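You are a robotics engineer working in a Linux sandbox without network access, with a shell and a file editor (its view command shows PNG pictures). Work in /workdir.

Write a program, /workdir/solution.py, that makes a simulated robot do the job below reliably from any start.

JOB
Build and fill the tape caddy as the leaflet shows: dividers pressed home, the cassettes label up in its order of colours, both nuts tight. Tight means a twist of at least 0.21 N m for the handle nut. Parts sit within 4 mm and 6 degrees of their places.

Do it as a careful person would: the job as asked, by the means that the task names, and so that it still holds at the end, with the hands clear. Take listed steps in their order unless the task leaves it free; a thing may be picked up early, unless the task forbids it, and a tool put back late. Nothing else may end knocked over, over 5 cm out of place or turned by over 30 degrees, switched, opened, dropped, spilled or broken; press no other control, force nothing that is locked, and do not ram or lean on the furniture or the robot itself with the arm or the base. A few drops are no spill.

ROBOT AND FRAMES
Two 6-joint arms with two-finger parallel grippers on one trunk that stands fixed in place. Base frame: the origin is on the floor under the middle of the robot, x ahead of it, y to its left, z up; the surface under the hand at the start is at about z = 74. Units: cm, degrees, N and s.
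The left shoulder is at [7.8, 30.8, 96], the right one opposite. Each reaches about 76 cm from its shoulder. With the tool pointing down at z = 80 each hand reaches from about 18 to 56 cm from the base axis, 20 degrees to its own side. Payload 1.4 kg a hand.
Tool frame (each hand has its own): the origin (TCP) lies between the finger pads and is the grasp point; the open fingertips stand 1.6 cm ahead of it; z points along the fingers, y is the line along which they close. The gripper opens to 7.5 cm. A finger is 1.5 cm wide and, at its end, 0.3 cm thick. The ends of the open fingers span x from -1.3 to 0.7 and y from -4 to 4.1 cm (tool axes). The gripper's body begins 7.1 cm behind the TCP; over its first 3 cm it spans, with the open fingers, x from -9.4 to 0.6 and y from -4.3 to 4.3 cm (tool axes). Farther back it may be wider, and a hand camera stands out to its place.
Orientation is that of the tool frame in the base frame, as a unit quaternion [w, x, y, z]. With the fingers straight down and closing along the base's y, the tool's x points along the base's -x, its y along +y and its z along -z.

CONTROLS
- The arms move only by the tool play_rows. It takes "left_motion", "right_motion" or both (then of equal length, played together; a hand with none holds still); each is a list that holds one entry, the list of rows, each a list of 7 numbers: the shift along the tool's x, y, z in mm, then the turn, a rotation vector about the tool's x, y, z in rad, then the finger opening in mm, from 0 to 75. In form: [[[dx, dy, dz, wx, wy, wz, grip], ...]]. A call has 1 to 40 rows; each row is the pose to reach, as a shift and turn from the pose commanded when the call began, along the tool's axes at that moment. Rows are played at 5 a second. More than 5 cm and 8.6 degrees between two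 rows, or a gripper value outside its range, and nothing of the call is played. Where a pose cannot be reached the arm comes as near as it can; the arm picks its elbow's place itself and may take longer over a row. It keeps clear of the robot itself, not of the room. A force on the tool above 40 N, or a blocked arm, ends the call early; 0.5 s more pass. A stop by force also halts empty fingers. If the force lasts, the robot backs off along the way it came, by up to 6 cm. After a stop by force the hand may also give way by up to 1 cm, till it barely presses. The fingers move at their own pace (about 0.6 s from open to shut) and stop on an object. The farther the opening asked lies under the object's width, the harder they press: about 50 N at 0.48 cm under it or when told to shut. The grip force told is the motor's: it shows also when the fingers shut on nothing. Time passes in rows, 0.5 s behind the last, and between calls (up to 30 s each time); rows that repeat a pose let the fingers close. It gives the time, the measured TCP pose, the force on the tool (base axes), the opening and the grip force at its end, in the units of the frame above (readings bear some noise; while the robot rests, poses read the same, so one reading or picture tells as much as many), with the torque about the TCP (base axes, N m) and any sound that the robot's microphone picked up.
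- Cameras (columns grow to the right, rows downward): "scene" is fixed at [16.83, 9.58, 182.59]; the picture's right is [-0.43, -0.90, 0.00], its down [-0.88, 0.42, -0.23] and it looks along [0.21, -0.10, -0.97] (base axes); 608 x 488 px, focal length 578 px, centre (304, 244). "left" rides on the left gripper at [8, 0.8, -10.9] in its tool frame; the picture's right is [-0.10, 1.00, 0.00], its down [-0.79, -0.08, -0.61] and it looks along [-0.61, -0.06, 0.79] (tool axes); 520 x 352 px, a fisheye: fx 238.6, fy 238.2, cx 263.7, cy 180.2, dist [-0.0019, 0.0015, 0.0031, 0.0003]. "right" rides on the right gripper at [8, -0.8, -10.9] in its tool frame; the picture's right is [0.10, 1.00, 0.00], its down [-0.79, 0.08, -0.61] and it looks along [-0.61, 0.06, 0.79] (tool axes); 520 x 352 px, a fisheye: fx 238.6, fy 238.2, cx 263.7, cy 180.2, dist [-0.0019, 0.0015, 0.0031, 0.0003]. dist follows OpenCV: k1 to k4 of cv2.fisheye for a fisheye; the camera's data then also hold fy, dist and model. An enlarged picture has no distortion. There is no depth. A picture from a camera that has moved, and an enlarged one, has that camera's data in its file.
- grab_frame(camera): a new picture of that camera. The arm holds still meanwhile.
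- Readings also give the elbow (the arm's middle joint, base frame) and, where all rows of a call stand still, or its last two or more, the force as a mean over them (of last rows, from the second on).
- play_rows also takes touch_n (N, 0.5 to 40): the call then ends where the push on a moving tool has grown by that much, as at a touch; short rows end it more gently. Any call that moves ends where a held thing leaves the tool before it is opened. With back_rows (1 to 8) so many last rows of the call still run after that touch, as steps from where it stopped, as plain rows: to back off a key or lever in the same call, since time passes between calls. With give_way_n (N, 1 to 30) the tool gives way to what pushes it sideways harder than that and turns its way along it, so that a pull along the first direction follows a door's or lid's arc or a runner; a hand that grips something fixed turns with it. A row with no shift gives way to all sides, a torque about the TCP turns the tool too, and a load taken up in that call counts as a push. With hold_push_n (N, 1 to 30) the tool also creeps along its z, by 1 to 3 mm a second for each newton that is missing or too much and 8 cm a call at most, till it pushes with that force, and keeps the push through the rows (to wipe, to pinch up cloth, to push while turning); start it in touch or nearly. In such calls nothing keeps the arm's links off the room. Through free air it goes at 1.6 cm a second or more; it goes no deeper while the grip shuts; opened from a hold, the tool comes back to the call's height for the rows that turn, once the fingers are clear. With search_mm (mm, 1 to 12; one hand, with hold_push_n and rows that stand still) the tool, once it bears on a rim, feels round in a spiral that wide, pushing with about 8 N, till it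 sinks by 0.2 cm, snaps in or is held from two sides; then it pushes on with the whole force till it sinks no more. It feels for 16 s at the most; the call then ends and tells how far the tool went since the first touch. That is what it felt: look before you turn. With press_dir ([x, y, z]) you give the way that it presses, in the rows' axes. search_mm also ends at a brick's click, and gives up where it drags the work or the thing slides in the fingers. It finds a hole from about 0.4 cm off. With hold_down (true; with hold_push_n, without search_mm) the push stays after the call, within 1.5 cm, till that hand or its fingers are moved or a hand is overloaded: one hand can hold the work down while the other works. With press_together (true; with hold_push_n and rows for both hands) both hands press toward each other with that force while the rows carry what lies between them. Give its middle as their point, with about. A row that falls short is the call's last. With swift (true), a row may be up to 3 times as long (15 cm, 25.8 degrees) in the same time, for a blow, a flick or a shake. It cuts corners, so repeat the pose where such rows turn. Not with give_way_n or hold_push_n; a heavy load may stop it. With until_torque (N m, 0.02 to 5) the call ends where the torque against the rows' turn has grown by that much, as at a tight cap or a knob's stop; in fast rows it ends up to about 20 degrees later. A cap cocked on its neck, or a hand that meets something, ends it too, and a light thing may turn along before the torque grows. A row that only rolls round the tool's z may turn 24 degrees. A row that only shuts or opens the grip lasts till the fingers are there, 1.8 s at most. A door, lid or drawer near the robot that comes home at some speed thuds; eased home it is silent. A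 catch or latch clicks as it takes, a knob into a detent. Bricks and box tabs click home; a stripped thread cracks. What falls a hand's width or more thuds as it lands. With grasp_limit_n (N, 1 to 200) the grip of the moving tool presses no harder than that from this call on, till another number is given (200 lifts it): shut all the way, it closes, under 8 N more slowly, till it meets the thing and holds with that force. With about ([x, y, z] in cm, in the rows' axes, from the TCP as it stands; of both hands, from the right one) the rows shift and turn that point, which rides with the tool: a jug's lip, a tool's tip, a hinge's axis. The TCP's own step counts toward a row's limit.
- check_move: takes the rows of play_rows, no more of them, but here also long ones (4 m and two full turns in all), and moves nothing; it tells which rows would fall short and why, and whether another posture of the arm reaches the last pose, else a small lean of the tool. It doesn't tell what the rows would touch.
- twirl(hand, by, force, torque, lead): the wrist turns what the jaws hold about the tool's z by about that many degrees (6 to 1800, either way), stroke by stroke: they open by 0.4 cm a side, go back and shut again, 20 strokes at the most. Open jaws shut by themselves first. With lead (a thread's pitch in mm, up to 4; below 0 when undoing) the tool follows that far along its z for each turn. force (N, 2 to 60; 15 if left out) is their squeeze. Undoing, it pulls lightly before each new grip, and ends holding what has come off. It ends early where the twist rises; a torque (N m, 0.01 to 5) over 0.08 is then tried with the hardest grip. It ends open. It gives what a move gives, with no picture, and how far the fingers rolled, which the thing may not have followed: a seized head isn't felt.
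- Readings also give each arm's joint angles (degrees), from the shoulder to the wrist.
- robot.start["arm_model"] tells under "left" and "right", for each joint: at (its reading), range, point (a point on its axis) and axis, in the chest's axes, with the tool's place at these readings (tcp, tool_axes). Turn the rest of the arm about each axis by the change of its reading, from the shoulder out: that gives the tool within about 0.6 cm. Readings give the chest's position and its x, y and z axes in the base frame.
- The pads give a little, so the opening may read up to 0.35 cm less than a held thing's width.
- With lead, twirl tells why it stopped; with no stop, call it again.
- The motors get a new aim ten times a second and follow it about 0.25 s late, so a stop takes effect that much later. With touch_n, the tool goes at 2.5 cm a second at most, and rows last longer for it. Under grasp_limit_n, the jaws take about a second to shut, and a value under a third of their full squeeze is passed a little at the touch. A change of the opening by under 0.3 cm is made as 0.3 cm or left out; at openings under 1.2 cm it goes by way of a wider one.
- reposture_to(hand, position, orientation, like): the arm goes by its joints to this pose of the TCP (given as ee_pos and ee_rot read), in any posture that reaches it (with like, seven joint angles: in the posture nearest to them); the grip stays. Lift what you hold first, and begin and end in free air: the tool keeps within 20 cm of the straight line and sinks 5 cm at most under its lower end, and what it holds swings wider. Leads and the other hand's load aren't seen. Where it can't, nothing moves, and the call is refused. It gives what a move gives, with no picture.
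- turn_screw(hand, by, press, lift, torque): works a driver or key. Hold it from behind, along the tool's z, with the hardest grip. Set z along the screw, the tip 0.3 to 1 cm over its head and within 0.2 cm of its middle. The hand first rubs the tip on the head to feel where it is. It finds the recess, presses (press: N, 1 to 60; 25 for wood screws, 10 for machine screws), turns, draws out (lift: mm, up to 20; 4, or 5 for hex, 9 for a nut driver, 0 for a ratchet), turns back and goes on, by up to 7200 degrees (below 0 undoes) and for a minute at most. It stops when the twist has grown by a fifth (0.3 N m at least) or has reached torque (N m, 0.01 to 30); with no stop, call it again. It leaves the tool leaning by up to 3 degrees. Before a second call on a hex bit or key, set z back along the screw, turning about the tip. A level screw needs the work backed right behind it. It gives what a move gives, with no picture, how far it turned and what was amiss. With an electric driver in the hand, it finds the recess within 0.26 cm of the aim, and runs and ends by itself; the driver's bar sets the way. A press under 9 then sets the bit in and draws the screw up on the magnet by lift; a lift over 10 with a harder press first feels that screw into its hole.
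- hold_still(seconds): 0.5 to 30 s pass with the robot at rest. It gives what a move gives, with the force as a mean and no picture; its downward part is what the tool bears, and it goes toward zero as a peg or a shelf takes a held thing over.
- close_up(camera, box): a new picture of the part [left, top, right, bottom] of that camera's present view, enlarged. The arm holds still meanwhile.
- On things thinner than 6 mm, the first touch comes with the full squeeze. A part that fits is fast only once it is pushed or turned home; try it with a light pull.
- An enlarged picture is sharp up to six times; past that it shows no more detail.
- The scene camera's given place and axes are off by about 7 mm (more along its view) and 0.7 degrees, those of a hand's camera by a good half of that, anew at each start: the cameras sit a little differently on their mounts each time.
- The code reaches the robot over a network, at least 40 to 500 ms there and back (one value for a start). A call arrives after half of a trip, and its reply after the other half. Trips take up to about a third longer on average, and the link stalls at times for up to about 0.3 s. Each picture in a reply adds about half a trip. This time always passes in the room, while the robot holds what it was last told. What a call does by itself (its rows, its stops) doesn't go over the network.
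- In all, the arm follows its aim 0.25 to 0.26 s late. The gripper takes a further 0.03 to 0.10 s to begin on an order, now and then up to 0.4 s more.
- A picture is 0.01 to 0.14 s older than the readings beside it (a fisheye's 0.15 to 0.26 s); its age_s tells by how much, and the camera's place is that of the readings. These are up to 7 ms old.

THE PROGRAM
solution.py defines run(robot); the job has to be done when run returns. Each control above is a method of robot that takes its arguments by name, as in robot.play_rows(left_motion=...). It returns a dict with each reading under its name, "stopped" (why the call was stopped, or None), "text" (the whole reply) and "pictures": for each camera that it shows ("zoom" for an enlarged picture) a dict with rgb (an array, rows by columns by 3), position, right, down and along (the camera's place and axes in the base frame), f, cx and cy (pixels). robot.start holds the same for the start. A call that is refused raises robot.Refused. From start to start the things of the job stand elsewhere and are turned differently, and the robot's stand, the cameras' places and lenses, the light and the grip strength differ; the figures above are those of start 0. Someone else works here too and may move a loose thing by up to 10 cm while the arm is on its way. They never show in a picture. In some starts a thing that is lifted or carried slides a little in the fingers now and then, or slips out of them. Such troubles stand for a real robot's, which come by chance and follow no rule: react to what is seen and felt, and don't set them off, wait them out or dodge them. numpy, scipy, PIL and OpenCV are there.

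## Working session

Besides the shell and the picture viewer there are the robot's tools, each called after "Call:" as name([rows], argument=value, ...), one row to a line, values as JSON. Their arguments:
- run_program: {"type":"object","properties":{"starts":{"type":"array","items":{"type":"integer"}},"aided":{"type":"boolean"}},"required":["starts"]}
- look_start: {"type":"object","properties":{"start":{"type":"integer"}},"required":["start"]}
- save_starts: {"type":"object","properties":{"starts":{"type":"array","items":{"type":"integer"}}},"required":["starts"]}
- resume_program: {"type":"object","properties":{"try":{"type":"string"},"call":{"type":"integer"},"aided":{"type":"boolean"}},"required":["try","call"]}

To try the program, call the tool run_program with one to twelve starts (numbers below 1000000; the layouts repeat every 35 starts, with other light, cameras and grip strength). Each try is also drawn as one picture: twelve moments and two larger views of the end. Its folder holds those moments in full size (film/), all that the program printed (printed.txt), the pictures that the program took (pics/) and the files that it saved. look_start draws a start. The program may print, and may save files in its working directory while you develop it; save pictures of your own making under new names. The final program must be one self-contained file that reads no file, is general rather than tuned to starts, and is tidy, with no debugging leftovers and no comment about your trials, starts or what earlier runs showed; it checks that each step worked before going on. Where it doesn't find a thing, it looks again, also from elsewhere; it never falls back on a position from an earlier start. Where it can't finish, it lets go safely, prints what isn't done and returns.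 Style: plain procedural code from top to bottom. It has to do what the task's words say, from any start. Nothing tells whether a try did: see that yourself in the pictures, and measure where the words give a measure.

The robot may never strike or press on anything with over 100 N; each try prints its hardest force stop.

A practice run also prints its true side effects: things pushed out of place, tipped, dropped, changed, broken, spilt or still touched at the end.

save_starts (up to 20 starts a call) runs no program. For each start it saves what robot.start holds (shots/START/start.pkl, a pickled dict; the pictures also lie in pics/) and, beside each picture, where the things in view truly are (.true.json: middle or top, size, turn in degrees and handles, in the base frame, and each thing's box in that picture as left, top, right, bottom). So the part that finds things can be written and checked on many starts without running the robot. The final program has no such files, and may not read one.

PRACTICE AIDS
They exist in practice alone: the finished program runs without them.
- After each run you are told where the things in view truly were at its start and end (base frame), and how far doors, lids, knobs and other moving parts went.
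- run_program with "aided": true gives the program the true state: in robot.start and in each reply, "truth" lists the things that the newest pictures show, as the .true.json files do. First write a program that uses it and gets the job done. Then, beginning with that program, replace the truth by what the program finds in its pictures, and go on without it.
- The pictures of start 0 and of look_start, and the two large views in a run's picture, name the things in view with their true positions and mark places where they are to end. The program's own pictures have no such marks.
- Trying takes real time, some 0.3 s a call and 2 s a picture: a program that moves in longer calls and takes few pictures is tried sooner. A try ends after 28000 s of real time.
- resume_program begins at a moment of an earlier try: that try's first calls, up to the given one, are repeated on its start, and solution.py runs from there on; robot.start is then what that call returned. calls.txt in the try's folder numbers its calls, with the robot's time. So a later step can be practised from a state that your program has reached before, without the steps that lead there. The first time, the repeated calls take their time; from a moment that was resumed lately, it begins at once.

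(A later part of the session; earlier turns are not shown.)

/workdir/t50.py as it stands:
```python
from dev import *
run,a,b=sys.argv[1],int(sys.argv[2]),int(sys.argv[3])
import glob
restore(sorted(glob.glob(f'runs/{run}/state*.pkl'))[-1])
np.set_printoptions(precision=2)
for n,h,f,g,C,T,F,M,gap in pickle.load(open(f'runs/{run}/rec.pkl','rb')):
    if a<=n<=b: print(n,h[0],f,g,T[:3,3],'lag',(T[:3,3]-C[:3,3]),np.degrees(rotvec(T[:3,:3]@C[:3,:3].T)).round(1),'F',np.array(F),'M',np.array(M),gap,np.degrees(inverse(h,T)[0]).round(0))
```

```bash
cd /workdir && cat src/plan.py src/goal.py src/drag.py
```

```text
# ---------------------------------------------------------------- choosing grasps and regrasps

PAD = np.array([(x, 0, z, 0) for z in np.arange(1.45, -1.6, -0.3)
                for x in np.arange(0.45, -0.7 - 0.85 * (1.6 - z), -0.3)])
PICK_PATH = [shift(h * UP) for h in (0, 1.5, 3.5)]


@lru_cache(None)
def grasps(kind):
    """Tool poses in a part's frame, with the width to grip and a cost for each."""
    half, found, angles = np.array(SIZE[kind]) / 2, [], np.arange(72) * 5 * DEG
    palm = np.array([(x, 0, -5.6, 0) for x in range(-9, 2)])
    for i in ([1] if kind in ROUND else np.flatnonzero(half < 3.5)):
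        plane = [(i + 1) % 3, (i + 2) % 3]
        face = dict(nut=np.array([0.5, 0.7]), bottle=np.array([1.5, 0.7])).get(kind, half[plane])
        spots = [np.linspace(-1, 1, min(2 * int(h / 1.6) + 3, 9)) * (h - min(0.9, 0.5 * h)) for h in face]
        spots = dict(nut=[(0, 0.15, 0.3, 0.5, -0.15, -0.3, -0.45, -0.62), (-0.4, -0.2, 0, 0.2, 0.4)],
                     bottle=[(-0.8, 0, 0.7), (0,)]).get(kind, spots)
        for sign in ((1,) if kind in ROUND else (1, -1)):
            R = np.zeros((72, 3, 3))
            R[:, i, 1], R[:, plane, 2] = sign, np.column_stack([np.cos(angles), np.sin(angles)])
            R[:, :, 0] = np.cross(R[:, :, 1], R[:, :, 2])
            for centre in np.stack(np.meshgrid(*spots), -1).reshape(-1, 2) @ np.eye(3)[plane]:
                T = pose(R, centre - R[:, :, 2])
                pads = place_balls(T, PAD)[..., :3]
                inside = (np.abs(pads[..., plane]) < face).all(-1)
                area = 0.09 * inside.sum(1)
                middle = (pads * inside[..., None]).sum(1) / np.maximum(inside.sum(1), 1)[:, None]
                cost = 0.35 / np.maximum(area, 0.3) + 0.03 * np.linalg.norm(middle, axis=1) + 0.25 * (area > 5)
                cost += 0.6 * (half[i] > 3.2) + (1.5 * np.abs(middle[:, 0]) if kind in ROUND else 0)
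                ok = (area > 0.55) & (box_gap(place_balls(T, palm)[..., :3], np.eye(4), half).min(1) > 0.3)
                if kind == "nut":
                    ok, T = ok & (centre[2] * R[:, 2, 2] <= 0), up(0.25) @ T
                found += [(g, 2 * half[i], c) for g, c in zip(T[ok], cost[ok])]
    return tuple(np.array(v) for v in zip(*found))


def opening_for(kind, width):
    return np.minimum(width + (0.9 if kind == "cassette" else 1.4), 7.5)


@lru_cache(None)
def rests(kind):
    """The ways a part may be put down on the table: its pose, a cost for how easily it tips or rolls, and the grasps
    that keep the fingers level and the gripper off the table."""
    half, G, found = np.array(SIZE[kind]) / 2, grasps(kind)[0], []
    turns = [(0, 0, 0), (0, 90, 0), (0, -90, 0), (180, 0, 0), (90, 0, 0), (-90, 0, 0)]
    for R in [rot(np.radians(turn)) for turn in turns[:dict(bottle=3, nut=4).get(kind, 6)]]:
        extent = np.abs(R) @ half
        T = pose(R, UP * (TABLE + extent[2]))
        ok = (np.abs((T @ G)[:, 2, 1]) < 0.1) & ((T @ G)[:, 2, 2] < 0.1)
        ok[ok] = clearance(place_balls(T @ G[ok], hand_balls("left", 3.0)), []) > 0.17
        if extent[2] / extent[:2].min() < 6.5:
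            found.append((T, 0.04 * extent[2] / extent[:2].min() + 0.4 * (kind in ROUND and abs(R[2, 2]) < 0.5), ok))
    return found


def reach_cost(hand, T, path):
    """A cost for tool poses from the room in the arm's joints along a path; infinite where there is none."""
    room = np.min([solve(hand, step @ T)[1] for step in path], 0)
    cost = 0.5 * np.clip(1 - room / 16, 0, 1) ** 2 + 0.15 * (1 + T[..., 2, 2]) + 0.6 * (room < 4)
    return np.where(room > 1.5, cost, np.inf)


def crowd_cost(hand, T, opening, path, boxes):
    """A cost for tool poses from how near the gripper and the arm come to other things along a path."""
    gap = np.full(len(T), 1.5)
    for step in path:
        for width in np.unique(opening):
            some = np.flatnonzero((opening == width) & (gap > 0.17))
            there = step @ T[some]
            balls = [place_balls(there, hand_balls(hand, width)), arm_balls(hand, solve(hand, there)[0])[..., :5, :]]
            gap[some] = np.minimum(gap[some], clearance(np.concatenate(balls, -2), boxes, 1.5))
    return np.where(gap > 0.17, 0.25 * (1 - gap / 1.5) + 0.06 / np.maximum(gap, 0.1), np.inf)


def can_pick(name, boxes):
    """Whether either hand could pick a part up from between these boxes."""
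    kind, boxes = THING[name]["kind"], [(T, half + 0.1) for T, half in boxes]
    G, width, _ = grasps(kind)
    for turn in range(0, 360, 15 if kind in ROUND else 360):
        T = where(name) @ spin(turn * DEG) @ G
        for hand in HANDS:
            some = (np.abs(T[:, 2, 1]) < 0.5) & (T[:, 2, 2] < 0.25) & (reach_cost(hand, T, PICK_PATH[::2]) < 0.7)
            if np.isfinite(crowd_cost(hand, T[some], opening_for(kind, width[some]), PICK_PATH, boxes)).any():
                return True
    return False


def free_spots(kind, boxes, count):
    """Places on the table, spread out, with the most room round them."""
    x, y = np.meshgrid(np.arange(24, 62, 1.5), np.arange(-48, 48, 1.5))
    P = np.column_stack([x.ravel(), y.ravel(), np.full(x.size, TABLE + 0.5)])
    room = np.min([box_gap(P, T, half) for T, half in boxes], 0)
    near, far = np.sort([np.hypot(*(P - ARM[hand]["foot"])[:, :2].T) for hand in HANDS], 0)
    need = min(max(SIZE[kind][:2]) / 2, 5)
    score = np.minimum(room, 11) - 0.4 * np.maximum(near - 42, 0) - 0.04 * np.maximum(far - 48, 0)
    score[(room < need + 1.5) | (table_margin(P) < need + 2)] = -np.inf
    spots = []
    for k in range(count):
        best = np.argmax(score - 0.5 * np.maximum(far - 48, 0) * (k % 3 == 1))
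        if np.isfinite(score[best]):
            spots.append(P[best] * [1, 1, 0])
            score -= 6 * np.exp(-np.sum((P - P[best]) ** 2, 1) / 7.0 ** 2)
            score[best] = -np.inf
    return spots


def table_poses(kind, boxes, count):
    """Poses in which a part could be put down: (pose, cost, usable grasps, number of the place)."""
    found = []
    for spot in free_spots(kind, boxes, count):
        near = [(T, half) for T, half in boxes if box_gap(spot + TABLE * UP, T, half) < max(SIZE[kind]) + 2]
        for rest, toll, usable in rests(kind):
            T = shift(spot) @ spin(np.arange(0, 360, 20) * DEG) @ rest
            P = place_balls(T, part_balls(kind))[..., :3]
            room = np.min([table_margin(P).min(1)] + [box_gap(P, *block).min(1) for block in near], 0)
            found += [(t, toll, usable, len(found) + k * (kind not in ROUND or abs(rest[2, 2]) < 0.5))
                      for k, t in enumerate(T[room > 1.3])]
    return found


def plan_transfer(name, goals, path, liking=None, without=(), spots=9, whim=0.0):
    """The cheapest chain of picks and puts that brings a part to one of the goal poses, where the hand follows
    the path. Gives a list of steps (hand, pose picked at, grasp, width, pose put at)."""
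    kind, holder = THING[name]["kind"], PARENT[name]
    boxes, (G, width, own) = obstacles([name, *without]), grasps(kind)
    own = own + whim * RANDOM.random(len(own))
    starts = [where(name) @ spin(a * DEG) for a in range(0, 360, 15 if kind in ROUND else 360)]
    if holder in HANDS:
        G, width, own = np.r_[G, [inv(VALUE[name])]], np.r_[width, THING[name]["width"]], np.r_[own, 0]
        starts = starts[:1]
    places, n = starts + list(goals), len(G)
    ends, group = len(places), [0] * len(starts) + [1] * len(goals)

    def costs(T, some, steps):
        return np.concatenate([reach_cost(hand, T @ G[some], steps) + own[some] + 0.5 for hand in HANDS], -1)

    def check(k, columns, row):
        """Add to a place's costs what its surroundings ask."""
        for h, hand in enumerate(HANDS):
            some = np.flatnonzero((columns // n == h) & np.isfinite(row))
            g, at_goal = columns[some] % n, group[k] == 1
            row[some] += crowd_cost(hand, places[k] @ G[g], opening_for(kind, width[g]),
                                    path if at_goal else PICK_PATH, boxes)
            row[some] += liking(places[k], G[g]) if liking and at_goal else 0

    def cheapest(M):
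        at, stages, best = np.where(np.equal(group, 0), 0.0, np.inf), [], (np.inf, [])
        for _ in range(4):
            picked = (at[:, None] + M).min(0)
            placed = (picked + M).min(1)
            stages.append((at, picked, placed))
            k = np.argmin(np.where(np.equal(group, 1), placed, np.inf))
            if group[k] == 1 and placed[k] < best[0]:
                best = (placed[k], [])
                for step in range(len(stages) - 1, -1, -1):
                    g = np.argmin(stages[step][1] + M[k])
                    source = np.argmin(stages[step][0] + M[:, g])
                    best[1].insert(0, (source, g, k))
                    k = np.argmin(np.where(np.equal(group, group[source]), stages[step - 1][2], np.inf))
            at = np.full(max(group) + 1, np.inf)
            np.minimum.at(at, group, placed)
            at[:2] = np.inf
            at = at[group]
            if at.min() + 1.4 > best[0]:
                break
        return best

    columns, M = np.arange(2 * n), np.full((ends, 2 * n), np.inf, np.float32)
    for k, T in enumerate(places):
        some = np.flatnonzero((np.abs((T @ G)[:, 2, 1]) < 0.5) & ((T @ G)[:, 2, 2] < 0.25))
        if k == 0 and holder in HANDS:
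            M[0, HANDS.index(holder) * n + n - 1] = 0
            continue
        if group[k] and not spots:
            some = some[np.isfinite(M[:len(starts)].min(0).reshape(2, n).min(0)[some])]
        M[k, np.r_[some, some + n]] = costs(T, some, path if group[k] else PICK_PATH[::2])
        check(k, columns, M[k])
    total, chain = cheapest(M)
    first, last = M[:len(starts)].min(0), M[len(starts):].min(0)
    if total > 3.4 and spots and np.isfinite(first.min() + last.min()):
        staged, rng = table_poses(kind, boxes, spots), np.random.default_rng(0)
        usable = {id(u): np.r_[u, True][:n] for _, _, u, _ in staged}
        wanted = np.zeros(n, bool)
        for u in usable.values():
            for cost in (*first.reshape(2, n), *last.reshape(2, n), own):
                order = np.argsort(np.where(u, cost + 0.4 * rng.random(n), np.inf))[:22]
                wanted[order[np.isfinite(cost[order])]] = True
        some = np.flatnonzero(wanted | (first.reshape(2, n).min(0) == 0))
        columns = np.r_[some, some + n]
        M = np.vstack([M[:, columns], np.full((len(staged), len(columns)), np.inf, np.float32)])
        places, group = places + [p[0] for p in staged], group + [2 + p[3] for p in staged]
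        for key, u in usable.items():
            rows, inner = np.flatnonzero([id(p[2]) == key for p in staged]), np.flatnonzero(u[some])
            T = np.array(places)[ends + rows, None]
            cost = costs(T, some[inner], PICK_PATH[::2]) + staged[rows[0]][1] + 0.15
            cost[np.tile((np.abs((T @ G[some[inner]])[..., 2, 1]) > 0.35), 2)] = np.inf
            M[np.ix_(ends + rows, np.r_[inner, inner + len(some)])] = cost
        checked = set(range(ends))
        while True:
            total, chain = cheapest(M)
            doubtful = {k for step in chain for k in step[::2]} - checked
            if not doubtful:
                break
            for k in doubtful:
                check(k, columns, M[k])
            checked |= doubtful
            if len(checked) > ends + 250:
                M[[k not in checked for k in range(len(M))]] = np.inf
    log("COST", total)
    return [(HANDS[columns[g] // n], places[a], G[columns[g] % n], width[columns[g] % n], places[b])
            for a, g, b in chain]


# ---------------------------------------------------------------- where the parts belong

SEATS_AT = dict(divider=[MIDDLE + PITCH * (k - 2.5) for k in range(6)], upright=RODS, handle=[MIDDLE], nut=RODS,
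                cassette=[MIDDLE + PITCH * (k - 3) for k in range(7)], bottle=[RECESS])
SEAT = dict(divider=PLATE + 1.9, upright=PLATE + 5.25, cassette=PLATE + 3.45, handle=PLATE + 11.3,
            nut=ROD_TOP + 0.17, bottle=4.42)
ENTRY = dict(divider=1.1, upright=13.4, cassette=3.8, handle=2.9, nut=0.6, bottle=1.2)
HOVER = dict(divider=4.5, upright=15.0, cassette=8.0, handle=4.5, nut=2.6, bottle=4.0)


def loose_parts():
    return [name for name in THING if PARENT[name] is None and name not in FIXTURES]


def fitting_path(kind, seat):
    """The moves, from its seat, that a part makes on its way in."""
    path = [up(h) for h in np.unique([0, ENTRY[kind] / 2, ENTRY[kind] + 0.4, HOVER[kind]])]
    return path + [about(seat[:3, 3], -a * DEG) for a in (35, 70) if kind == "nut"]


def plan_fitting(name, x, without=(), whim=0.0):
    """Plan how to bring a part to its seat at x along the base. There is no plan while a loose part lies there."""
    kind = THING[name]["kind"]
    seat = where("base") @ shift([x, 0, SEAT[kind]])
    in_way = [block for n in loose_parts() if n not in (name, *without) for block in blocks_of(n)]
    if clearance(place_balls(np.array(fitting_path(kind, seat)) @ seat, part_balls(kind)), in_way).min() < -0.1:
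        return []
    goals = [seat @ spin(a * DEG) for a in range(0, 360, 15 if kind in ROUND else 180)]
    goals += [T @ FLIP for T in goals if kind == "handle"]

    def liking(T, G):
        """Hold a part by its thin sides, and one that must be pressed home where the push goes through it."""
        across = np.abs(G[:, 1 if kind == "handle" else 0, 1]) < 0.9
        return 2.0 * across * (kind not in ROUND) + 1.5 * (1 + (T @ G)[:, 2, 2]) * (1 if kind == "divider" else 0.3)

    return plan_transfer(name, goals, fitting_path(kind, seat), liking, without, whim=whim)


# ---------------------------------------------------------------- drawing closer what is out of reach

def stays_clear(name, motion, boxes):
    """Whether a thing keeps off the boxes when it is drawn over the table."""
    points = apply(where(name), part_balls(kind_of(name))[:, :3])
    before, after = (min(box_gap(P, *block).min() for block in boxes) for P in (points, apply(motion, points)))
    return after > min(1.5, before - 0.1)


def best_pull(name, T, cost, opening, motion):
    """The hand and the one of the tool poses that draw a thing best, or None."""
    best, onward = (np.inf, None), [motion, up(3.0) @ motion]
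    for hand in HANDS:
        total = cost + reach_cost(hand, T, PICK_PATH + onward)
        for path, without in ((PICK_PATH, []), (onward, [name, *riders(name)])):
            ok = np.isfinite(total)
            total[ok] += crowd_cost(hand, T[ok], np.full(ok.sum(), opening), path, obstacles(without))
        if total.min() < best[0]:
            best = (total.min(), (hand, T[total.argmin()]))
    return best[1]


def strain(base):
    """By how many degrees the joints lack room to set the handle and the nuts on a base at this pose."""
    lack = []
    for kind, x in (("handle", MIDDLE), ("nut", RODS[0]), ("nut", RODS[1])):
        (G, width, _), seat = grasps(kind), base @ shift([x, 0, SEAT[kind]])
        goals = seat @ spin(np.arange(0, 360, 20 if kind in ROUND else 360) * DEG)
        T = np.array(fitting_path(kind, seat))[:, None, None] @ goals[:, None] @ G[(width > 2) & (G[:, 2, 2] < -0.7)]
        lack.append(12 - max(solve(hand, T)[1].min(0).max() for hand in HANDS))
    return np.maximum(lack, 0).sum()


def base_motion(x, across, along):
    """How the base moves when its rod at x is drawn so far toward the robot and so far along the base."""
    T, pivot = where("base"), -(SIZE["base"][0] ** 2 + SIZE["base"][1] ** 2) / 12 / x
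    return shift(along * T[:3, 0]) @ about(apply(T, [pivot, 0, 0]), -np.sign(T[0, 1]) * across / (x - pivot))


def drag_base(x, across, along):
    """Grip the base by its rod at x, or by the upright on that, and draw it. Tells whether it did."""
    post, (G, width, cost), opening = where("base") @ shift([x, 0, SEAT["upright"]]), grasps("upright"), 4.2
    bare = all(np.linalg.norm((where(name) - post)[:3, 3]) > 1 for name in riders("base"))
    on_rod = (width < 3) & (np.abs(G[:, 1, 3] + G[:, 1, 2]) < 0.1)
    motions = [base_motion(x, share * across, share * along) for share in np.linspace(0.07, 1, 14)]
    plan = best_pull("base", post @ G[on_rod], (cost + 0.1 * G[:, 2, 3])[on_rod], opening, motions[-1])
    log("DRAG", x, across, along, plan)
    if not plan or not grip("base", plan[0], inv(where("base")) @ plan[1], 0.75 if bare else 2.0, opening):
        return False
    hand, poses = plan[0], np.array(motions) @ where(plan[0])
    follow(hand, poses)
    relax(hand)
    VALUE["base"] = shift((apply(where(hand), UP) - apply(poses[-1], UP)) * [1, 1, 0]) @ motions[-1] @ VALUE["base"]
    set_grip(hand, opening)
    rise(hand, hover_height(hand, where(hand), 3.0))
    relocate("base")
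    return True


def plan_hook(name, pull, out):
    """The hand and the tool pose with which the shut fingertips draw a flat part so far, or None."""
    T, half, n = where(name), np.array(SIZE[kind_of(name)]) / 2, 30000
    lean, yaw, roll = np.radians(RANDOM.uniform([10, -45, 0], [68, 45, 360], (n, 3))).T
    R = (spin(yaw) @ pose(Rotation.from_rotvec(np.outer(lean, np.cross(out, UP))).as_matrix(), 0 * UP)
         @ spin(roll) @ FLIP)[:, :3, :3]
    along, behind = RANDOM.choice([-1, 1], n) * max(half.max() - 2.5, 0), RANDOM.uniform(1.2, 7.5, n)
    tips = T[:3, 3] + R[:, :, 2] + np.outer(along, T[:3, half.argmax()]) - np.outer(behind, unit(pull))
    cost = 0.25 * behind + 0.3 * lean - 0.3 * np.abs(R[:, :, 1] @ unit(pull))
    return best_pull(name, pose(R, tips * [1, 1, 0] + (TABLE + 0.6) * UP) @ up(-1.6), cost, 0.0, shift(pull))


def hook(name):
    """Set the shut fingertips down behind a flat part's end and draw that a few cm closer.
    Tells whether there was a way to try that."""
    T, pulls = where(name), []
    out = unit((T[:3, 3] - ARM[nearer_hand(T[:3, 3])]["foot"]) * [1, 1, 0])
    way = unit(0.9 * (name == "handle") * T[:3, 0] * (T[:3, 0] @ out) - out)
    for angle in (0, 30, -30, 55, -55, 75, -75) if not PARENT[name] and T[2, 3] < TABLE + 2 else ():
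        heading = apply(spin(angle * DEG), way)
        pulls += [(length + 0.6) * heading for length in (4.5, 3.5, 2.5, 1.5)
                  if stays_clear(name, shift(length * heading), obstacles([name]))][:1]
    for pull in sorted(pulls, key=lambda pull: -pull @ way):
        plan = plan_hook(name, pull, out)
        log("HOOK", name, pull, plan and (plan[0], plan[1][:3].round(2).tolist()))
        if plan is None:
            continue
        if close_in(name, plan[0], inv(T) @ plan[1], 0.0):
            follow(plan[0], [shift(share * pull) @ where(plan[0]) for share in (*np.linspace(0.07, 1, 14), 1, 0.9)])
            rise(plan[0], 3.5)
            forget(name)
        return True
    return False
```

```bash
cd /workdir && ls runs | tail -15; cat ok.sh ev.sh rng.sh; R=$(ls runs | grep "^052_start60$"); grep -n -E "NUT|thud|FITTED nut|STROKE|LOST nut|DONE" runs/$R/log.txt | tail -70
```

```text
048_start20
049_start115
051_start23
052_start1020
052_start20
052_start23
052_start26
052_start32
052_start33
052_start34
052_start45
052_start55
052_start58
052_start60
052_start64
for d in "$@"; do echo "$d done=$(grep -c 'DONE' runs/$d/log.txt) snaps=$(grep 'FITTED divider' runs/$d/log.txt | awk '{printf $7}') twist=$(grep -B40 'DONE nut' runs/$d/log.txt | awk '/twist/{t=$5} /DONE nut/{printf t" "}') $(cat runs/$d/printed.txt | head -3)"; done
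for d in "$@"; do echo "== $d"; grep -E "SETBACK|BLOCKED|LOST|FAILED|LEFT|CRASH|ODD|ANCHOR|ADRIFT|NO ROUTE|SHIFTED|RELOCATE|confirm|ASIDE|SHUT|not workable|ORDER|STROKE|DRAG|HOOK|FLIP [^d]" runs/$d/log.txt | grep -v "'heard': 'snap'" | sed "s/; the commanded pose is now the measured one//; s/ORDER \['green', 'red', 'blue', 'yellow', 'purple', 'orange', 'black'\]/ORDER ok/" | cut -c1-150; done
#!/bin/bash
# rng.sh run from to [drop] [width]
awk -F'[][ ]' -v a=$2 -v b=$3 '$2>=a && $2<=b' /workdir/runs/$1/log.txt | grep -Ev "${4:-checkpoint}" | cut -c1-${5:-190}
890:[444 578s 108] DONE divider 3
1074:[549 723s 118] DONE divider 6
1191:[625 824s 125] DONE divider 4
1387:[748 984s 136] DONE divider 1
1512:[832 1098s 143] DONE divider 5
1656:[938 1239s 156] DONE divider 2
1884:[1081 1463s 206] DONE upright 1
1957:[1141 1542s 209] DONE upright 2
2047:[1198 1620s 215] DONE green
2144:[1256 1693s 220] DONE red
2226:[1309 1757s 225] DONE blue
2315:[1365 1823s 230] DONE yellow
2399:[1429 1894s 235] DONE purple
2491:[1492 1975s 240] DONE orange
2577:[1556 2058s 246] DONE black
2647:[1606 2118s 250] DONE handle
2692:[1642 2162s 254] FITTED nut 1 0 [ 0.1   0.04  0.84 -0.   -0.14  0.45]
2693:[1642 2162s 255] STROKE right 130 -0.819 [-0.57  0.    1.22]
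2699:[1648 2171s 255] NUT 0 [ 9.62 -0.05 15.62] [56.53 -2.97 74.02]
2703:[1660 2191s 255] NUT 0.361 [ 9.59 -0.05 15.57] [56.53 -2.97 74.02]
2707:[1670 2209s 256] NUT 0.722 [ 9.59 -0.04 15.53] [56.53 -2.97 74.02]
2711:[1681 2228s 256] NUT 1.08 [ 9.61 -0.05 15.48] [56.53 -2.97 74.02]
2715:[1691 2245s 256] NUT 1.44 [ 9.61 -0.05 15.43] [56.53 -2.96 74.02]
2719:[1702 2264s 256] NUT 1.81 [ 9.63 -0.04 15.37] [56.55 -2.97 74.02]
2723:[1712 2282s 257] NUT 2.17 [ 9.63 -0.03 15.35] [56.55 -2.97 74.02]
2727:[1721 2298s 257] NUT 2.53 [ 9.63 -0.05 15.3 ] [56.55 -2.97 74.02]
2731:[1730 2315s 257] NUT 2.89 [ 9.64 -0.05 15.25] [56.55 -2.97 74.02]
2735:[1739 2331s 257] NUT 3.25 [ 9.63 -0.04 15.19] [56.55 -2.97 74.02]
2739:[1750 2350s 258] NUT 3.61 [ 9.63 -0.04 15.16] [56.56 -2.97 74.02]
2743:[1759 2367s 258] NUT 3.97 [ 9.63 -0.04 15.12] [56.57 -2.99 74.02]
2747:[1768 2384s 258] NUT 4.33 [ 9.63 -0.04 15.07] [56.57 -2.98 74.02]
2751:[1777 2400s 258] NUT 4.69 [ 9.63 -0.04 15.02] [56.57 -2.99 74.02]
2759:[1791 2420s 259] NUT 5.06 [ 9.64 -0.04 14.97] [56.57 -2.99 74.02]
2767:[1806 2442s 259] NUT 5.42 [ 9.65 -0.05 14.94] [56.57 -2.99 74.02]
2775:[1820 2463s 259] NUT 5.78 [ 9.65 -0.05 14.89] [56.57 -2.99 74.02]
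2783:[1834 2484s 260] NUT 6.14 [ 9.65 -0.05 14.85] [56.57 -2.98 74.02]
2795:[1849 2501s 260] DONE nut 1
2837:[1898 2554s 263] FITTED nut 2 0 [ 0.04  0.29  1.56 -0.11 -0.17 -0.1 ]
2838:[1898 2554s 264] STROKE left 130 -0.707 [-0.71  0.    1.26]
2844:[1905 2566s 264] NUT 0 [-14.46  -0.    15.76] [56.54 -3.   74.01]
2846:[1912 2579s 264] play_rows ODD {'heard': 'thud'}
2848:[1917 2586s 264] NUT 0.361 [-14.46  -0.    15.76] [56.54 -3.   74.01]
2886:[1933 2608s 269] LOST nut 2
2899:[1941 2624s 273] LOST nut 2
2923:[1947 2636s 280] LOST nut 2
2947:[1953 2651s 287] LOST nut 2
2971:[1960 2668s 294] LOST nut 2
```

```bash
cd /workdir && ./rng.sh 052_start60 1850 1935 "checkpoint" 220; python t50.py 052_start60 1884 1918
```

```text
[1850 2501s 260] track scene base share 0.919 86 surprise 1.32 [ 0.02 -0.04 -0.01  0.1   0.08  0.11] 
[1850 2501s 260] track scene rack share 0.944 54 surprise 0.167 [ 0.    0.01 -0.02 -0.    0.01  0.  ] 
[1850 2501s 261] COST 2.28
[1850 2501s 261] PLAN nut 2 0 [('left', 2.9, [57.7, 11.4, 89.6])]
[1852 2506s 261] track scene base share 0.92 87 surprise 0.585 [ 0.    0.01 -0.01  0.08  0.04  0.01] 
[1853 2506s 261] track left nut 2 share 0.964 28 surprise 2.44 [-0.11  0.03 -0.08  0.04  0.12 -0.04] 
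[1855 2508s 262] track left nut 2 share 0.919 74 surprise 0.72 [ 0.06  0.02 -0.02 -0.06 -0.    0.02] 
[1856 2509s 262] settled 1 0.091 [-0.5  0.1  0.7]
[1860 2513s 262] track left nut 2 share 0.939 99 surprise 0.69 [ 0.06  0.   -0.01 -0.07 -0.12  0.02] 
[1861 2514s 262] settled 1 0.079 [0.8 0.8 1. ]
[1862 2516s 262] gripped nut 2 2.89 2.9
[1864 2518s 262] track left nut 2 share 0.954 65 surprise 2.06 [ 0.06 -0.02  0.05  0.   -0.51 -0.01] 
[1866 2523s 262] track scene base share 0.88 50 surprise 0.209 [ 0.    0.01 -0.    0.01 -0.01 -0.05] 
[1866 2523s 262] track scene rack share 0.944 54 surprise 0.176 [ 0.01 -0.   -0.02 -0.01  0.01 -0.03] 
[1868 2524s 262] track left nut 2 share 0.954 65 surprise 0.125 [ 0.03 -0.   -0.01  0.03 -0.19 -0.  ] 
[1869 2524s 262] track left base share 0.688 16 surprise 0.337 [ 0.01 -0.08 -0.02 -0.11  0.01 -0.04] 
[1870 2524s 262] track left base share 0.938 16 surprise 1.61 [ 0.   -0.02  0.04 -0.06  0.04 -0.07] 
[1870 2524s 262] track left nut 2 share 1 52 surprise 0.088 [ 0.02 -0.   -0.01  0.03 -0.06 -0.  ] 
[1870 2524s 262] sighted left doubt 0.085 [ 0.03  0.1   2.54 -0.06 -0.56  0.16]
[1870 2524s 262] settled 0 0.111 [-4.4  1.  -1.8]
[1872 2526s 262] track left base share 0.846 13 surprise 0.558 [-0.03 -0.02 -0.02 -0.02  0.    0.03] 
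[1873 2526s 262] track left base share 0.933 15 surprise 0.122 [ 0.   -0.01  0.02  0.01 -0.    0.01] 
[1873 2526s 262] track left nut 2 share 0.981 52 surprise 0.0534 [ 0.02 -0.   -0.01  0.04 -0.04 -0.  ] 
[1873 2526s 262] sighted left doubt 0.078 [0.02 0.06 1.28 0.17 0.2  0.1 ]
[1874 2526s 263] track scene base share 0.967 61 surprise 0.263 [-0.01 -0.    0.01  0.04  0.01 -0.01] 
[1875 2526s 263] track scene base share 0.938 96 surprise 0.714 [-0.01  0.01  0.   -0.02 -0.03 -0.02] 
[1875 2526s 263] sighted scene doubt 0.076 [0.02 0.06 1.28 0.18 0.21 0.12]
[1877 2530s 263] track right base share 0.871 31 surprise 4.77 [ 0.16  0.16 -0.    0.06 -0.12 -0.3 ] 
[1878 2530s 263] track right base share 0.786 14 surprise 1.65 [ 0.01 -0.   -0.03 -0.08 -0.04 -0.08] 
[1878 2530s 263] track right nut 2 share 0.9 20 surprise 14.5 [-0.22  0.05  0.19 -0.16  0.2   0.06] 
[1878 2530s 263] sighted right doubt 0.029 [-0.22  0.07  1.45  0.18  0.25  0.19]
[1883 2536s 263] settled 5 0.0617 [-2.8  1.1 -0.5]
[1884 2537s 263] sink -0.0256 [1.9 0.  2.9] [-1.59  0.6   6.87  0.23  0.65 -0.29]
[1885 2538s 263] sink 0.187 [-1.2 -0.7  5.8] [-1.39  0.05  6.15 -0.05  0.32 -0.13]
[1886 2539s 263] push 5 0.0348 [ 1.4 -1.3 10.3] None
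[1887 2541s 263] push 7.5 0.069 [-0.3 -0.2 14.2] None
[1888 2542s 263] push 10 0.413 [-1.7 -0.1 12.6] None
[1892 2547s 263] sink 0.196 [2.  0.2 0.8] [-0.8   1.63  3.4  -0.34 -0.46 -0.09]
[1893 2548s 263] sink 0.293 [-2.5  1.5  1. ] [-0.76  0.89  1.52 -0.21 -0.25 -0.05]
[1894 2549s 263] sink 0.477 [-4.1  2.3  4.1] [-0.27  0.33  0.51 -0.18 -0.11 -0.17]
[1898 2554s 263] FITTED nut 2 0 [ 0.04  0.29  1.56 -0.11 -0.17 -0.1 ]
[1898 2554s 264] STROKE left 130 -0.707 [-0.71  0.    1.26]
[1902 2564s 264] track scene base share 0.927 55 surprise 0.119 [ 0.01  0.   -0.    0.01  0.01 -0.01] 
[1902 2564s 264] track scene rack share 0.963 54 surprise 0.121 [ 0.    0.01 -0.02 -0.01  0.01 -0.  ] 
[1902 2564s 264] track scene bottle share 0.95 20 surprise 0.0214 [ 0.02  0.01 -0.02  0.01 -0.03  0.  ] 
[1903 2566s 264] settled 0 0.22 [-1.6  1.7 -0.4]
[1905 2566s 264] track left nut 2 share 0.919 86 surprise 0.844 [ 0.18  0.17  0.15 -0.09  0.04  0.14] 
[1905 2566s 264] NUT 0 [-14.46  -0.    15.76] [56.54 -3.   74.01]
[1908 2569s 264] settled 3 0.149 [-1.4  0.9 -0.3]
[1912 2579s 264] play_rows ODD {'heard': 'thud'}
[1917 2586s 264] track left nut 2 share 0.124 89 surprise 0.072 [-0.01 -0.   -0.04 -0.01 -0.   -0.  ] 
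[1917 2586s 264] NUT 0.361 [-14.46  -0.    15.76] [56.54 -3.   74.01]
[1920 2593s 264] track left base share 0.906 53 surprise 0.142 [-0.01  0.01  0.02  0.05  0.02  0.01] 
[1921 2593s 264] inspected nut 2 left [0.07 3.01 0.14 0.81] 72 [ 0.04  0.81 -0.65 -0.18  0.04  0.  ]
[1925 2601s 265] inspected nut 2 right [0.02 3.56 0.13 1.15] 60 [-0.21 -0.61 -1.15  0.05  0.03 -0.01]
[1926 2601s 265] track scene base share 0.882 34 surprise 0.0743 [ 0.01 -0.   -0.    0.02 -0.01  0.  ] 
[1926 2601s 265] track scene rack share 0.944 54 surprise 0.0851 [-0.   -0.   -0.01 -0.01  0.    0.01] 
[1926 2601s 266] COST 2.09
[1926 2601s 266] PLAN nut 2 0 [('left', 2.9, [57.7, 11.4, 89.6])]
[1928 2604s 266] track scene base share 0.9 30 surprise 0.117 [ 0.01  0.01 -0.    0.01 -0.   -0.02] 
[1928 2604s 266] track scene rack share 0.944 54 surprise 0.161 [ 0.    0.01 -0.02 -0.01  0.01 -0.  ] 
[1929 2604s 266] track left nut 2 share 0.69 29 surprise 30.7 [-1.5   1.33 -0.12 -0.01 -9.89  0.22] WIDE
[1929 2604s 266] track left base share 0.898 98 surprise 2.64 [ 0.08 -0.14 -0.01 -0.08  0.02 -0.05] 
[1929 2604s 266] track left handle share 0.975 40 surprise 0.838 [-0.03 -0.01  0.01  0.08 -0.18 -0.23] 
[1929 2604s 267] track left upright 2 share 0.78 41 surprise 1.57 [-0.02  0.02  0.   -0.05  0.06  0.02] 
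[1929 2604s 267] track left purple share 0.846 26 surprise 0.771 [ 0.   -0.02  0.01  0.07 -0.03 -0.02] 
[1929 2604s 267] track left red share 0.75 32 surprise 2.97 [ 0.02 -0.02  0.03 -0.09  0.1   0.04] 
[1929 2604s 267] track left yellow share 0.96 25 surprise 0.373 [ 0.01 -0.01  0.01  0.   -0.02 -0.02] 
[1929 2604s 267] track left green share 0.829 35 surprise 0.418 [ 0.01  0.   -0.02 -0.01  0.03 -0.07] 
[1929 2604s 267] track left orange share 0.769 26 surprise 0.573 [ 0.01 -0.01  0.02 -0.13 -0.02  0.13] 
[1929 2604s 267] track left blue share 0.853 34 surprise 0.476 [ 0.01  0.01 -0.01  0.04  0.01 -0.04] 
[1929 2604s 267] SETBACK pick
[1930 2604s 267] track scene base share 0.9 30 surprise 0.0623 [ 0.    0.01 -0.    0.01 -0.   -0.02] 
[1930 2604s 267] track scene rack share 0.944 54 surprise 0.148 [ 0.    0.01 -0.02 -0.01  0.01 -0.  ] 
[1930 2604s 268] COST 2.14
[1930 2604s 268] PLAN nut 2 0 [('left', 2.9, [57.7, 11.4, 89.6])]
[1932 2608s 268] track scene base share 0.938 32 surprise 0.317 [-0.    0.02 -0.01  0.01  0.02  0.03] 
[1932 2608s 268] track scene rack share 0.963 54 surprise 0.148 [ 0.    0.01 -0.02 -0.01  0.01 -0.  ] 
[1933 2608s 269] track left nut 2 share 0.258 31 surprise 1.97 [-0.    0.06 -0.15 -0.04 -0.08  0.02] 
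[1933 2608s 269] track left base share 0.846 65 surprise 2.07 [-0.13  0.09  0.01  0.04  0.06  0.1 ] 
[1933 2608s 269] track left handle share 0.906 32 surprise 1.75 [-0.02  0.02  0.02  0.05 -0.07 -0.1 ] 
[1933 2608s 269] track left upright 2 share 0.826 46 surprise 0.537 [-0.01  0.01  0.   -0.06  0.02  0.01] 
[1933 2608s 269] track left purple share 0.762 21 surprise 1.89 [-0.   -0.02  0.05  0.03 -0.04  0.03] 
[1933 2608s 269] track left red share 0.861 36 surprise 0.912 [ 0.01 -0.01  0.01  0.    0.05 -0.03] 
[1933 2608s 269] track left black share 0.938 16 surprise 1.81 [ 0.02  0.    0.06 -0.13  0.04  0.07] 
[1933 2608s 269] track left yellow share 0.826 23 surprise 0.0976 [ 0.01 -0.   -0.01  0.01 -0.02 -0.03] 
[1933 2608s 269] track left green share 0.886 35 surprise 0.421 [ 0.    0.   -0.01  0.06  0.04 -0.07] 
[1933 2608s 269] track left orange share 0.708 24 surprise 1.39 [ 0.    0.    0.03 -0.05 -0.04  0.02] 
[1933 2608s 269] track left blue share 0.8 35 surprise 0.271 [-0.01 -0.01  0.01 -0.08 -0.03  0.  ] 
[1933 2608s 269] LOST nut 2
[1933 2608s 269] SETBACK pick
[1934 2608s 269] track scene base share 0.939 33 surprise 0.19 [ 0.01  0.01 -0.01  0.01  0.02  0.01] 
[1934 2608s 269] track scene rack share 0.963 54 surprise 0.194 [-0.    0.01 -0.02 -0.01  0.01  0.  ] 
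1884 l sink lower [57.9  10.79 92.15] lag [-0.19  0.15 -0.03] [ 0.3  0.4 -0.3] F [1.9 0.  2.9] M [0.01 0.07 0.  ] 2.86 [ 23.  49.  50.  52. 106.  32.]
1885 l sink lower [57.9  10.75 92.09] lag [-0.25  0.12  0.19] [ 0.2  0.4 -0.3] F [-1.2 -0.7  5.8] M [ 0.07  0.07 -0.01] 2.86 [ 23.  49.  51.  51. 106.  32.]
1886 l push bear_down [57.83 10.84 91.95] lag [ 0.9  -0.19  1.09] [-0.9 -3.1  0.2] F [ 1.4 -1.3 10.3] M [ 0.08 -0.03 -0.02] 2.86 [ 23.  48.  52.  50. 106.  32.]
1887 l push bear_down [57.81 10.84 91.82] lag [ 1.38 -0.33  1.55] [-1.1 -4.4  0.3] F [-0.3 -0.2 14.2] M [0.07 0.   0.  ] 2.86 [ 23.  49.  52.  51. 106.  32.]
1888 l push bear_down [57.62 10.88 91.51] lag [ 1.69 -0.43  1.81] [-1.4 -5.4  0.3] F [-1.7 -0.1 12.6] M [ 0.01 -0.01  0.02] 2.83 [ 23.  49.  53.  51. 106.  32.]
1889 l relax bear_down [57.77 10.92 91.85] lag [0.14 0.04 0.34] [-0.2 -0.9  0.2] F [ 0.4 -0.7  4.8] M [0.03 0.   0.  ] 2.83 [ 23.  48.  53.  50. 106.  32.]
1890 l relax bear_down [57.76 10.95 91.93] lag [-0.02  0.03  0.08] [-0.2 -0.2  0. ] F [-0.9 -0.9  3.9] M [ 0.01 -0.01 -0.04] 2.83 [ 23.  47.  54.  49. 106.  32.]
1891 l relax bear_down [57.78 10.98 91.96] lag [0.01 0.03 0.03] [-0.1 -0.4 -0. ] F [ 1.4 -1.1  2.2] M [ 0.04  0.02 -0.01] 2.83 [ 23.  47.  55.  48. 106.  32.]
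1892 l sink lower [57.86 10.94 91.84] lag [-0.02  0.09  0.19] [-0.2 -0.6 -0.1] F [2.  0.2 0.8] M [ 0.    0.   -0.02] 2.83 [ 23.  47.  55.  48. 106.  32.]
1893 l sink lower [57.89 10.86 91.65] lag [-0.05  0.09  0.29] [-0.2 -0.7 -0.1] F [-2.5  1.5  1. ] M [ 0.    0.04 -0.02] 2.83 [ 23.  48.  54.  49. 106.  32.]
1894 l sink lower [57.96 10.81 91.55] lag [-0.03  0.08  0.48] [-0.3 -0.7 -0.2] F [-4.1  2.3  4.1] M [0.01 0.05 0.03] 2.83 [ 23.  48.  54.  49. 106.  32.]
1895 l relax let_go [57.96 10.85 91.68] lag [-0.01  0.04  0.13] [-0.1 -0.3 -0. ] F [ 2.6 -1.8  4. ] M [-0.02  0.07  0.  ] 2.83 [ 23.  48.  54.  48. 106.  32.]
1896 l relax let_go [57.97 10.88 91.72] lag [0.   0.03 0.04] [-0.  -0.2  0.1] F [ 1.6 -0.6  2.9] M [-0.02  0.06  0.02] 2.83 [ 23.  48.  55.  48. 106.  32.]
1897 l set_grip let_go [57.75 10.96 91.41] lag [-0.22  0.11 -0.27] [0.2 0.1 0.2] F [ 1.25 -0.44  0.15] M [0.   0.04 0.  ] 4.35 [ 23.  47.  56.  48. 106.  32.]
1898 l rise let_go [57.93 10.97 95.04] lag [-0.01  0.06  0.12] [-0.2 -0.5  0.1] F [-3.2  1.4 -0.7] M [0.01 0.01 0.02] 4.35 [ 23.  48.  46.  56. 106.  32.]
1899 r go park [ 26.16 -40.42  99.56] lag [ 0.01  0.08 -0.  ] [ 0.2 -0.3  0.5] F [ 1.2 -1.   0.4] M [-0.01 -0.01 -0.01] 7.51 [-30. -11. 110.  70.  84. -12.]
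1900 r go park [ 21.43 -40.79  99.54] lag [ 0.03 -0.    0.03] [-0.2 -0.4  0.5] F [1.2 0.5 1.1] M [0.01 0.01 0.  ] 7.51 [-35. -16. 114.  74.  90.  -0.]
1901 l go reach [58.58 10.22 95.52] lag [0.02 0.04 0.14] [-0.2 -0.4 -0.1] F [-3.   2.4 -0.3] M [ 0.02 -0.03  0.  ] 4.64 [ 29.  55.  37.  65. 134.  71.]
1903 l go reach [58.63 10.32 93.43] lag [0.04 0.14 0.3 ] [ 0.5 -0.7  0. ] F [-1.6  1.7 -0.4] M [0.03 0.03 0.02] 4.64 [ 29.  63.  25.  73. 134.  71.]
1906 l nudge settle [58.78 10.2  91.71] lag [0.03 0.1  0.23] [ 0.1 -0.4 -0.1] F [-2.1  2.  -0.7] M [ 0.02 -0.05  0.03] 4.64 [ 29.  62.  30.  69. 133.  71.]
1907 l nudge settle [58.37 10.3  91.24] lag [-0.2   0.09 -0.25] [ 0.3  0.5 -0.3] F [ 3.  -2.2  0.6] M [ 0.01 -0.01  0.01] 4.64 [ 29.  61.  33.  68. 133.  71.]
1908 l nudge settle [58.43 10.23 91.57] lag [-0.18 -0.04 -0.26] [-0.   0.4 -0.2] F [-1.4  0.9 -0.3] M [-0.02  0.03  0.  ] 4.64 [ 29.  60.  34.  67. 133.  72.]
1909 l set_grip tighten [58.31 10.37 91.58] lag [-0.3   0.1  -0.25] [ 0.3  0.6 -0.2] F [ 0.13 -0.04  0.01] M [-0.01  0.02 -0.02] 2.86 [ 29.  60.  35.  68. 133.  72.]
1910 l sink tighten [58.29 10.4  91.5 ] lag [-0.3   0.13 -0.18] [ 0.3  0.5 -0.2] F [ 1.3 -1.9  2.4] M [-0.02  0.06  0.03] 2.86 [ 29.  59.  36.  67. 133.  72.]
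1911 l follow swing [58.95 11.76 91.89] lag [ 0.06 -0.17  0.4 ] [-1.1 -0.9 -0.2] F [-4.7  0.1 -0.5] M [-0.04 -0.01  0.02] 2.86 [ 10.  59.  37.  64.  46. -65.]
1912 l set_grip tighten [58.68 11.94 91.3 ] lag [-0.21  0.01 -0.19] [-0.2  0.4 -0.1] F [ 0.89 -0.16 -0.09] M [-0.01  0.03  0.01] 4.56 [ 10.  59.  36.  66.  47. -66.]
1913 l sink tighten [58.88 11.95 92.13] lag [-0.09  0.03  0.13] [-0.3 -0.3 -0.1] F [-2.8 -0.4 -1. ] M [ 0.   -0.04  0.03] 4.56 [ 10.  60.  34.  67.  47. -66.]
1914 l follow swing [58.27 10.43 92.28] lag [-0.05 -0.04  0.08] [-0.4 -0.1 -0.4] F [-2.5  2.5 -0.9] M [ 0.    0.03 -0.01] 4.56 [ 29.  61.  32.  70. 134.  71.]
1918 l rise tighten [58.48 10.48 93.17] lag [-0.    0.05  0.15] [-0.1 -0.3  0. ] F [-2.43  1.42 -0.19] M [-0.02 -0.05  0.04] 4.56 [ 29.  62.  26.  73. 134.  71.]
```

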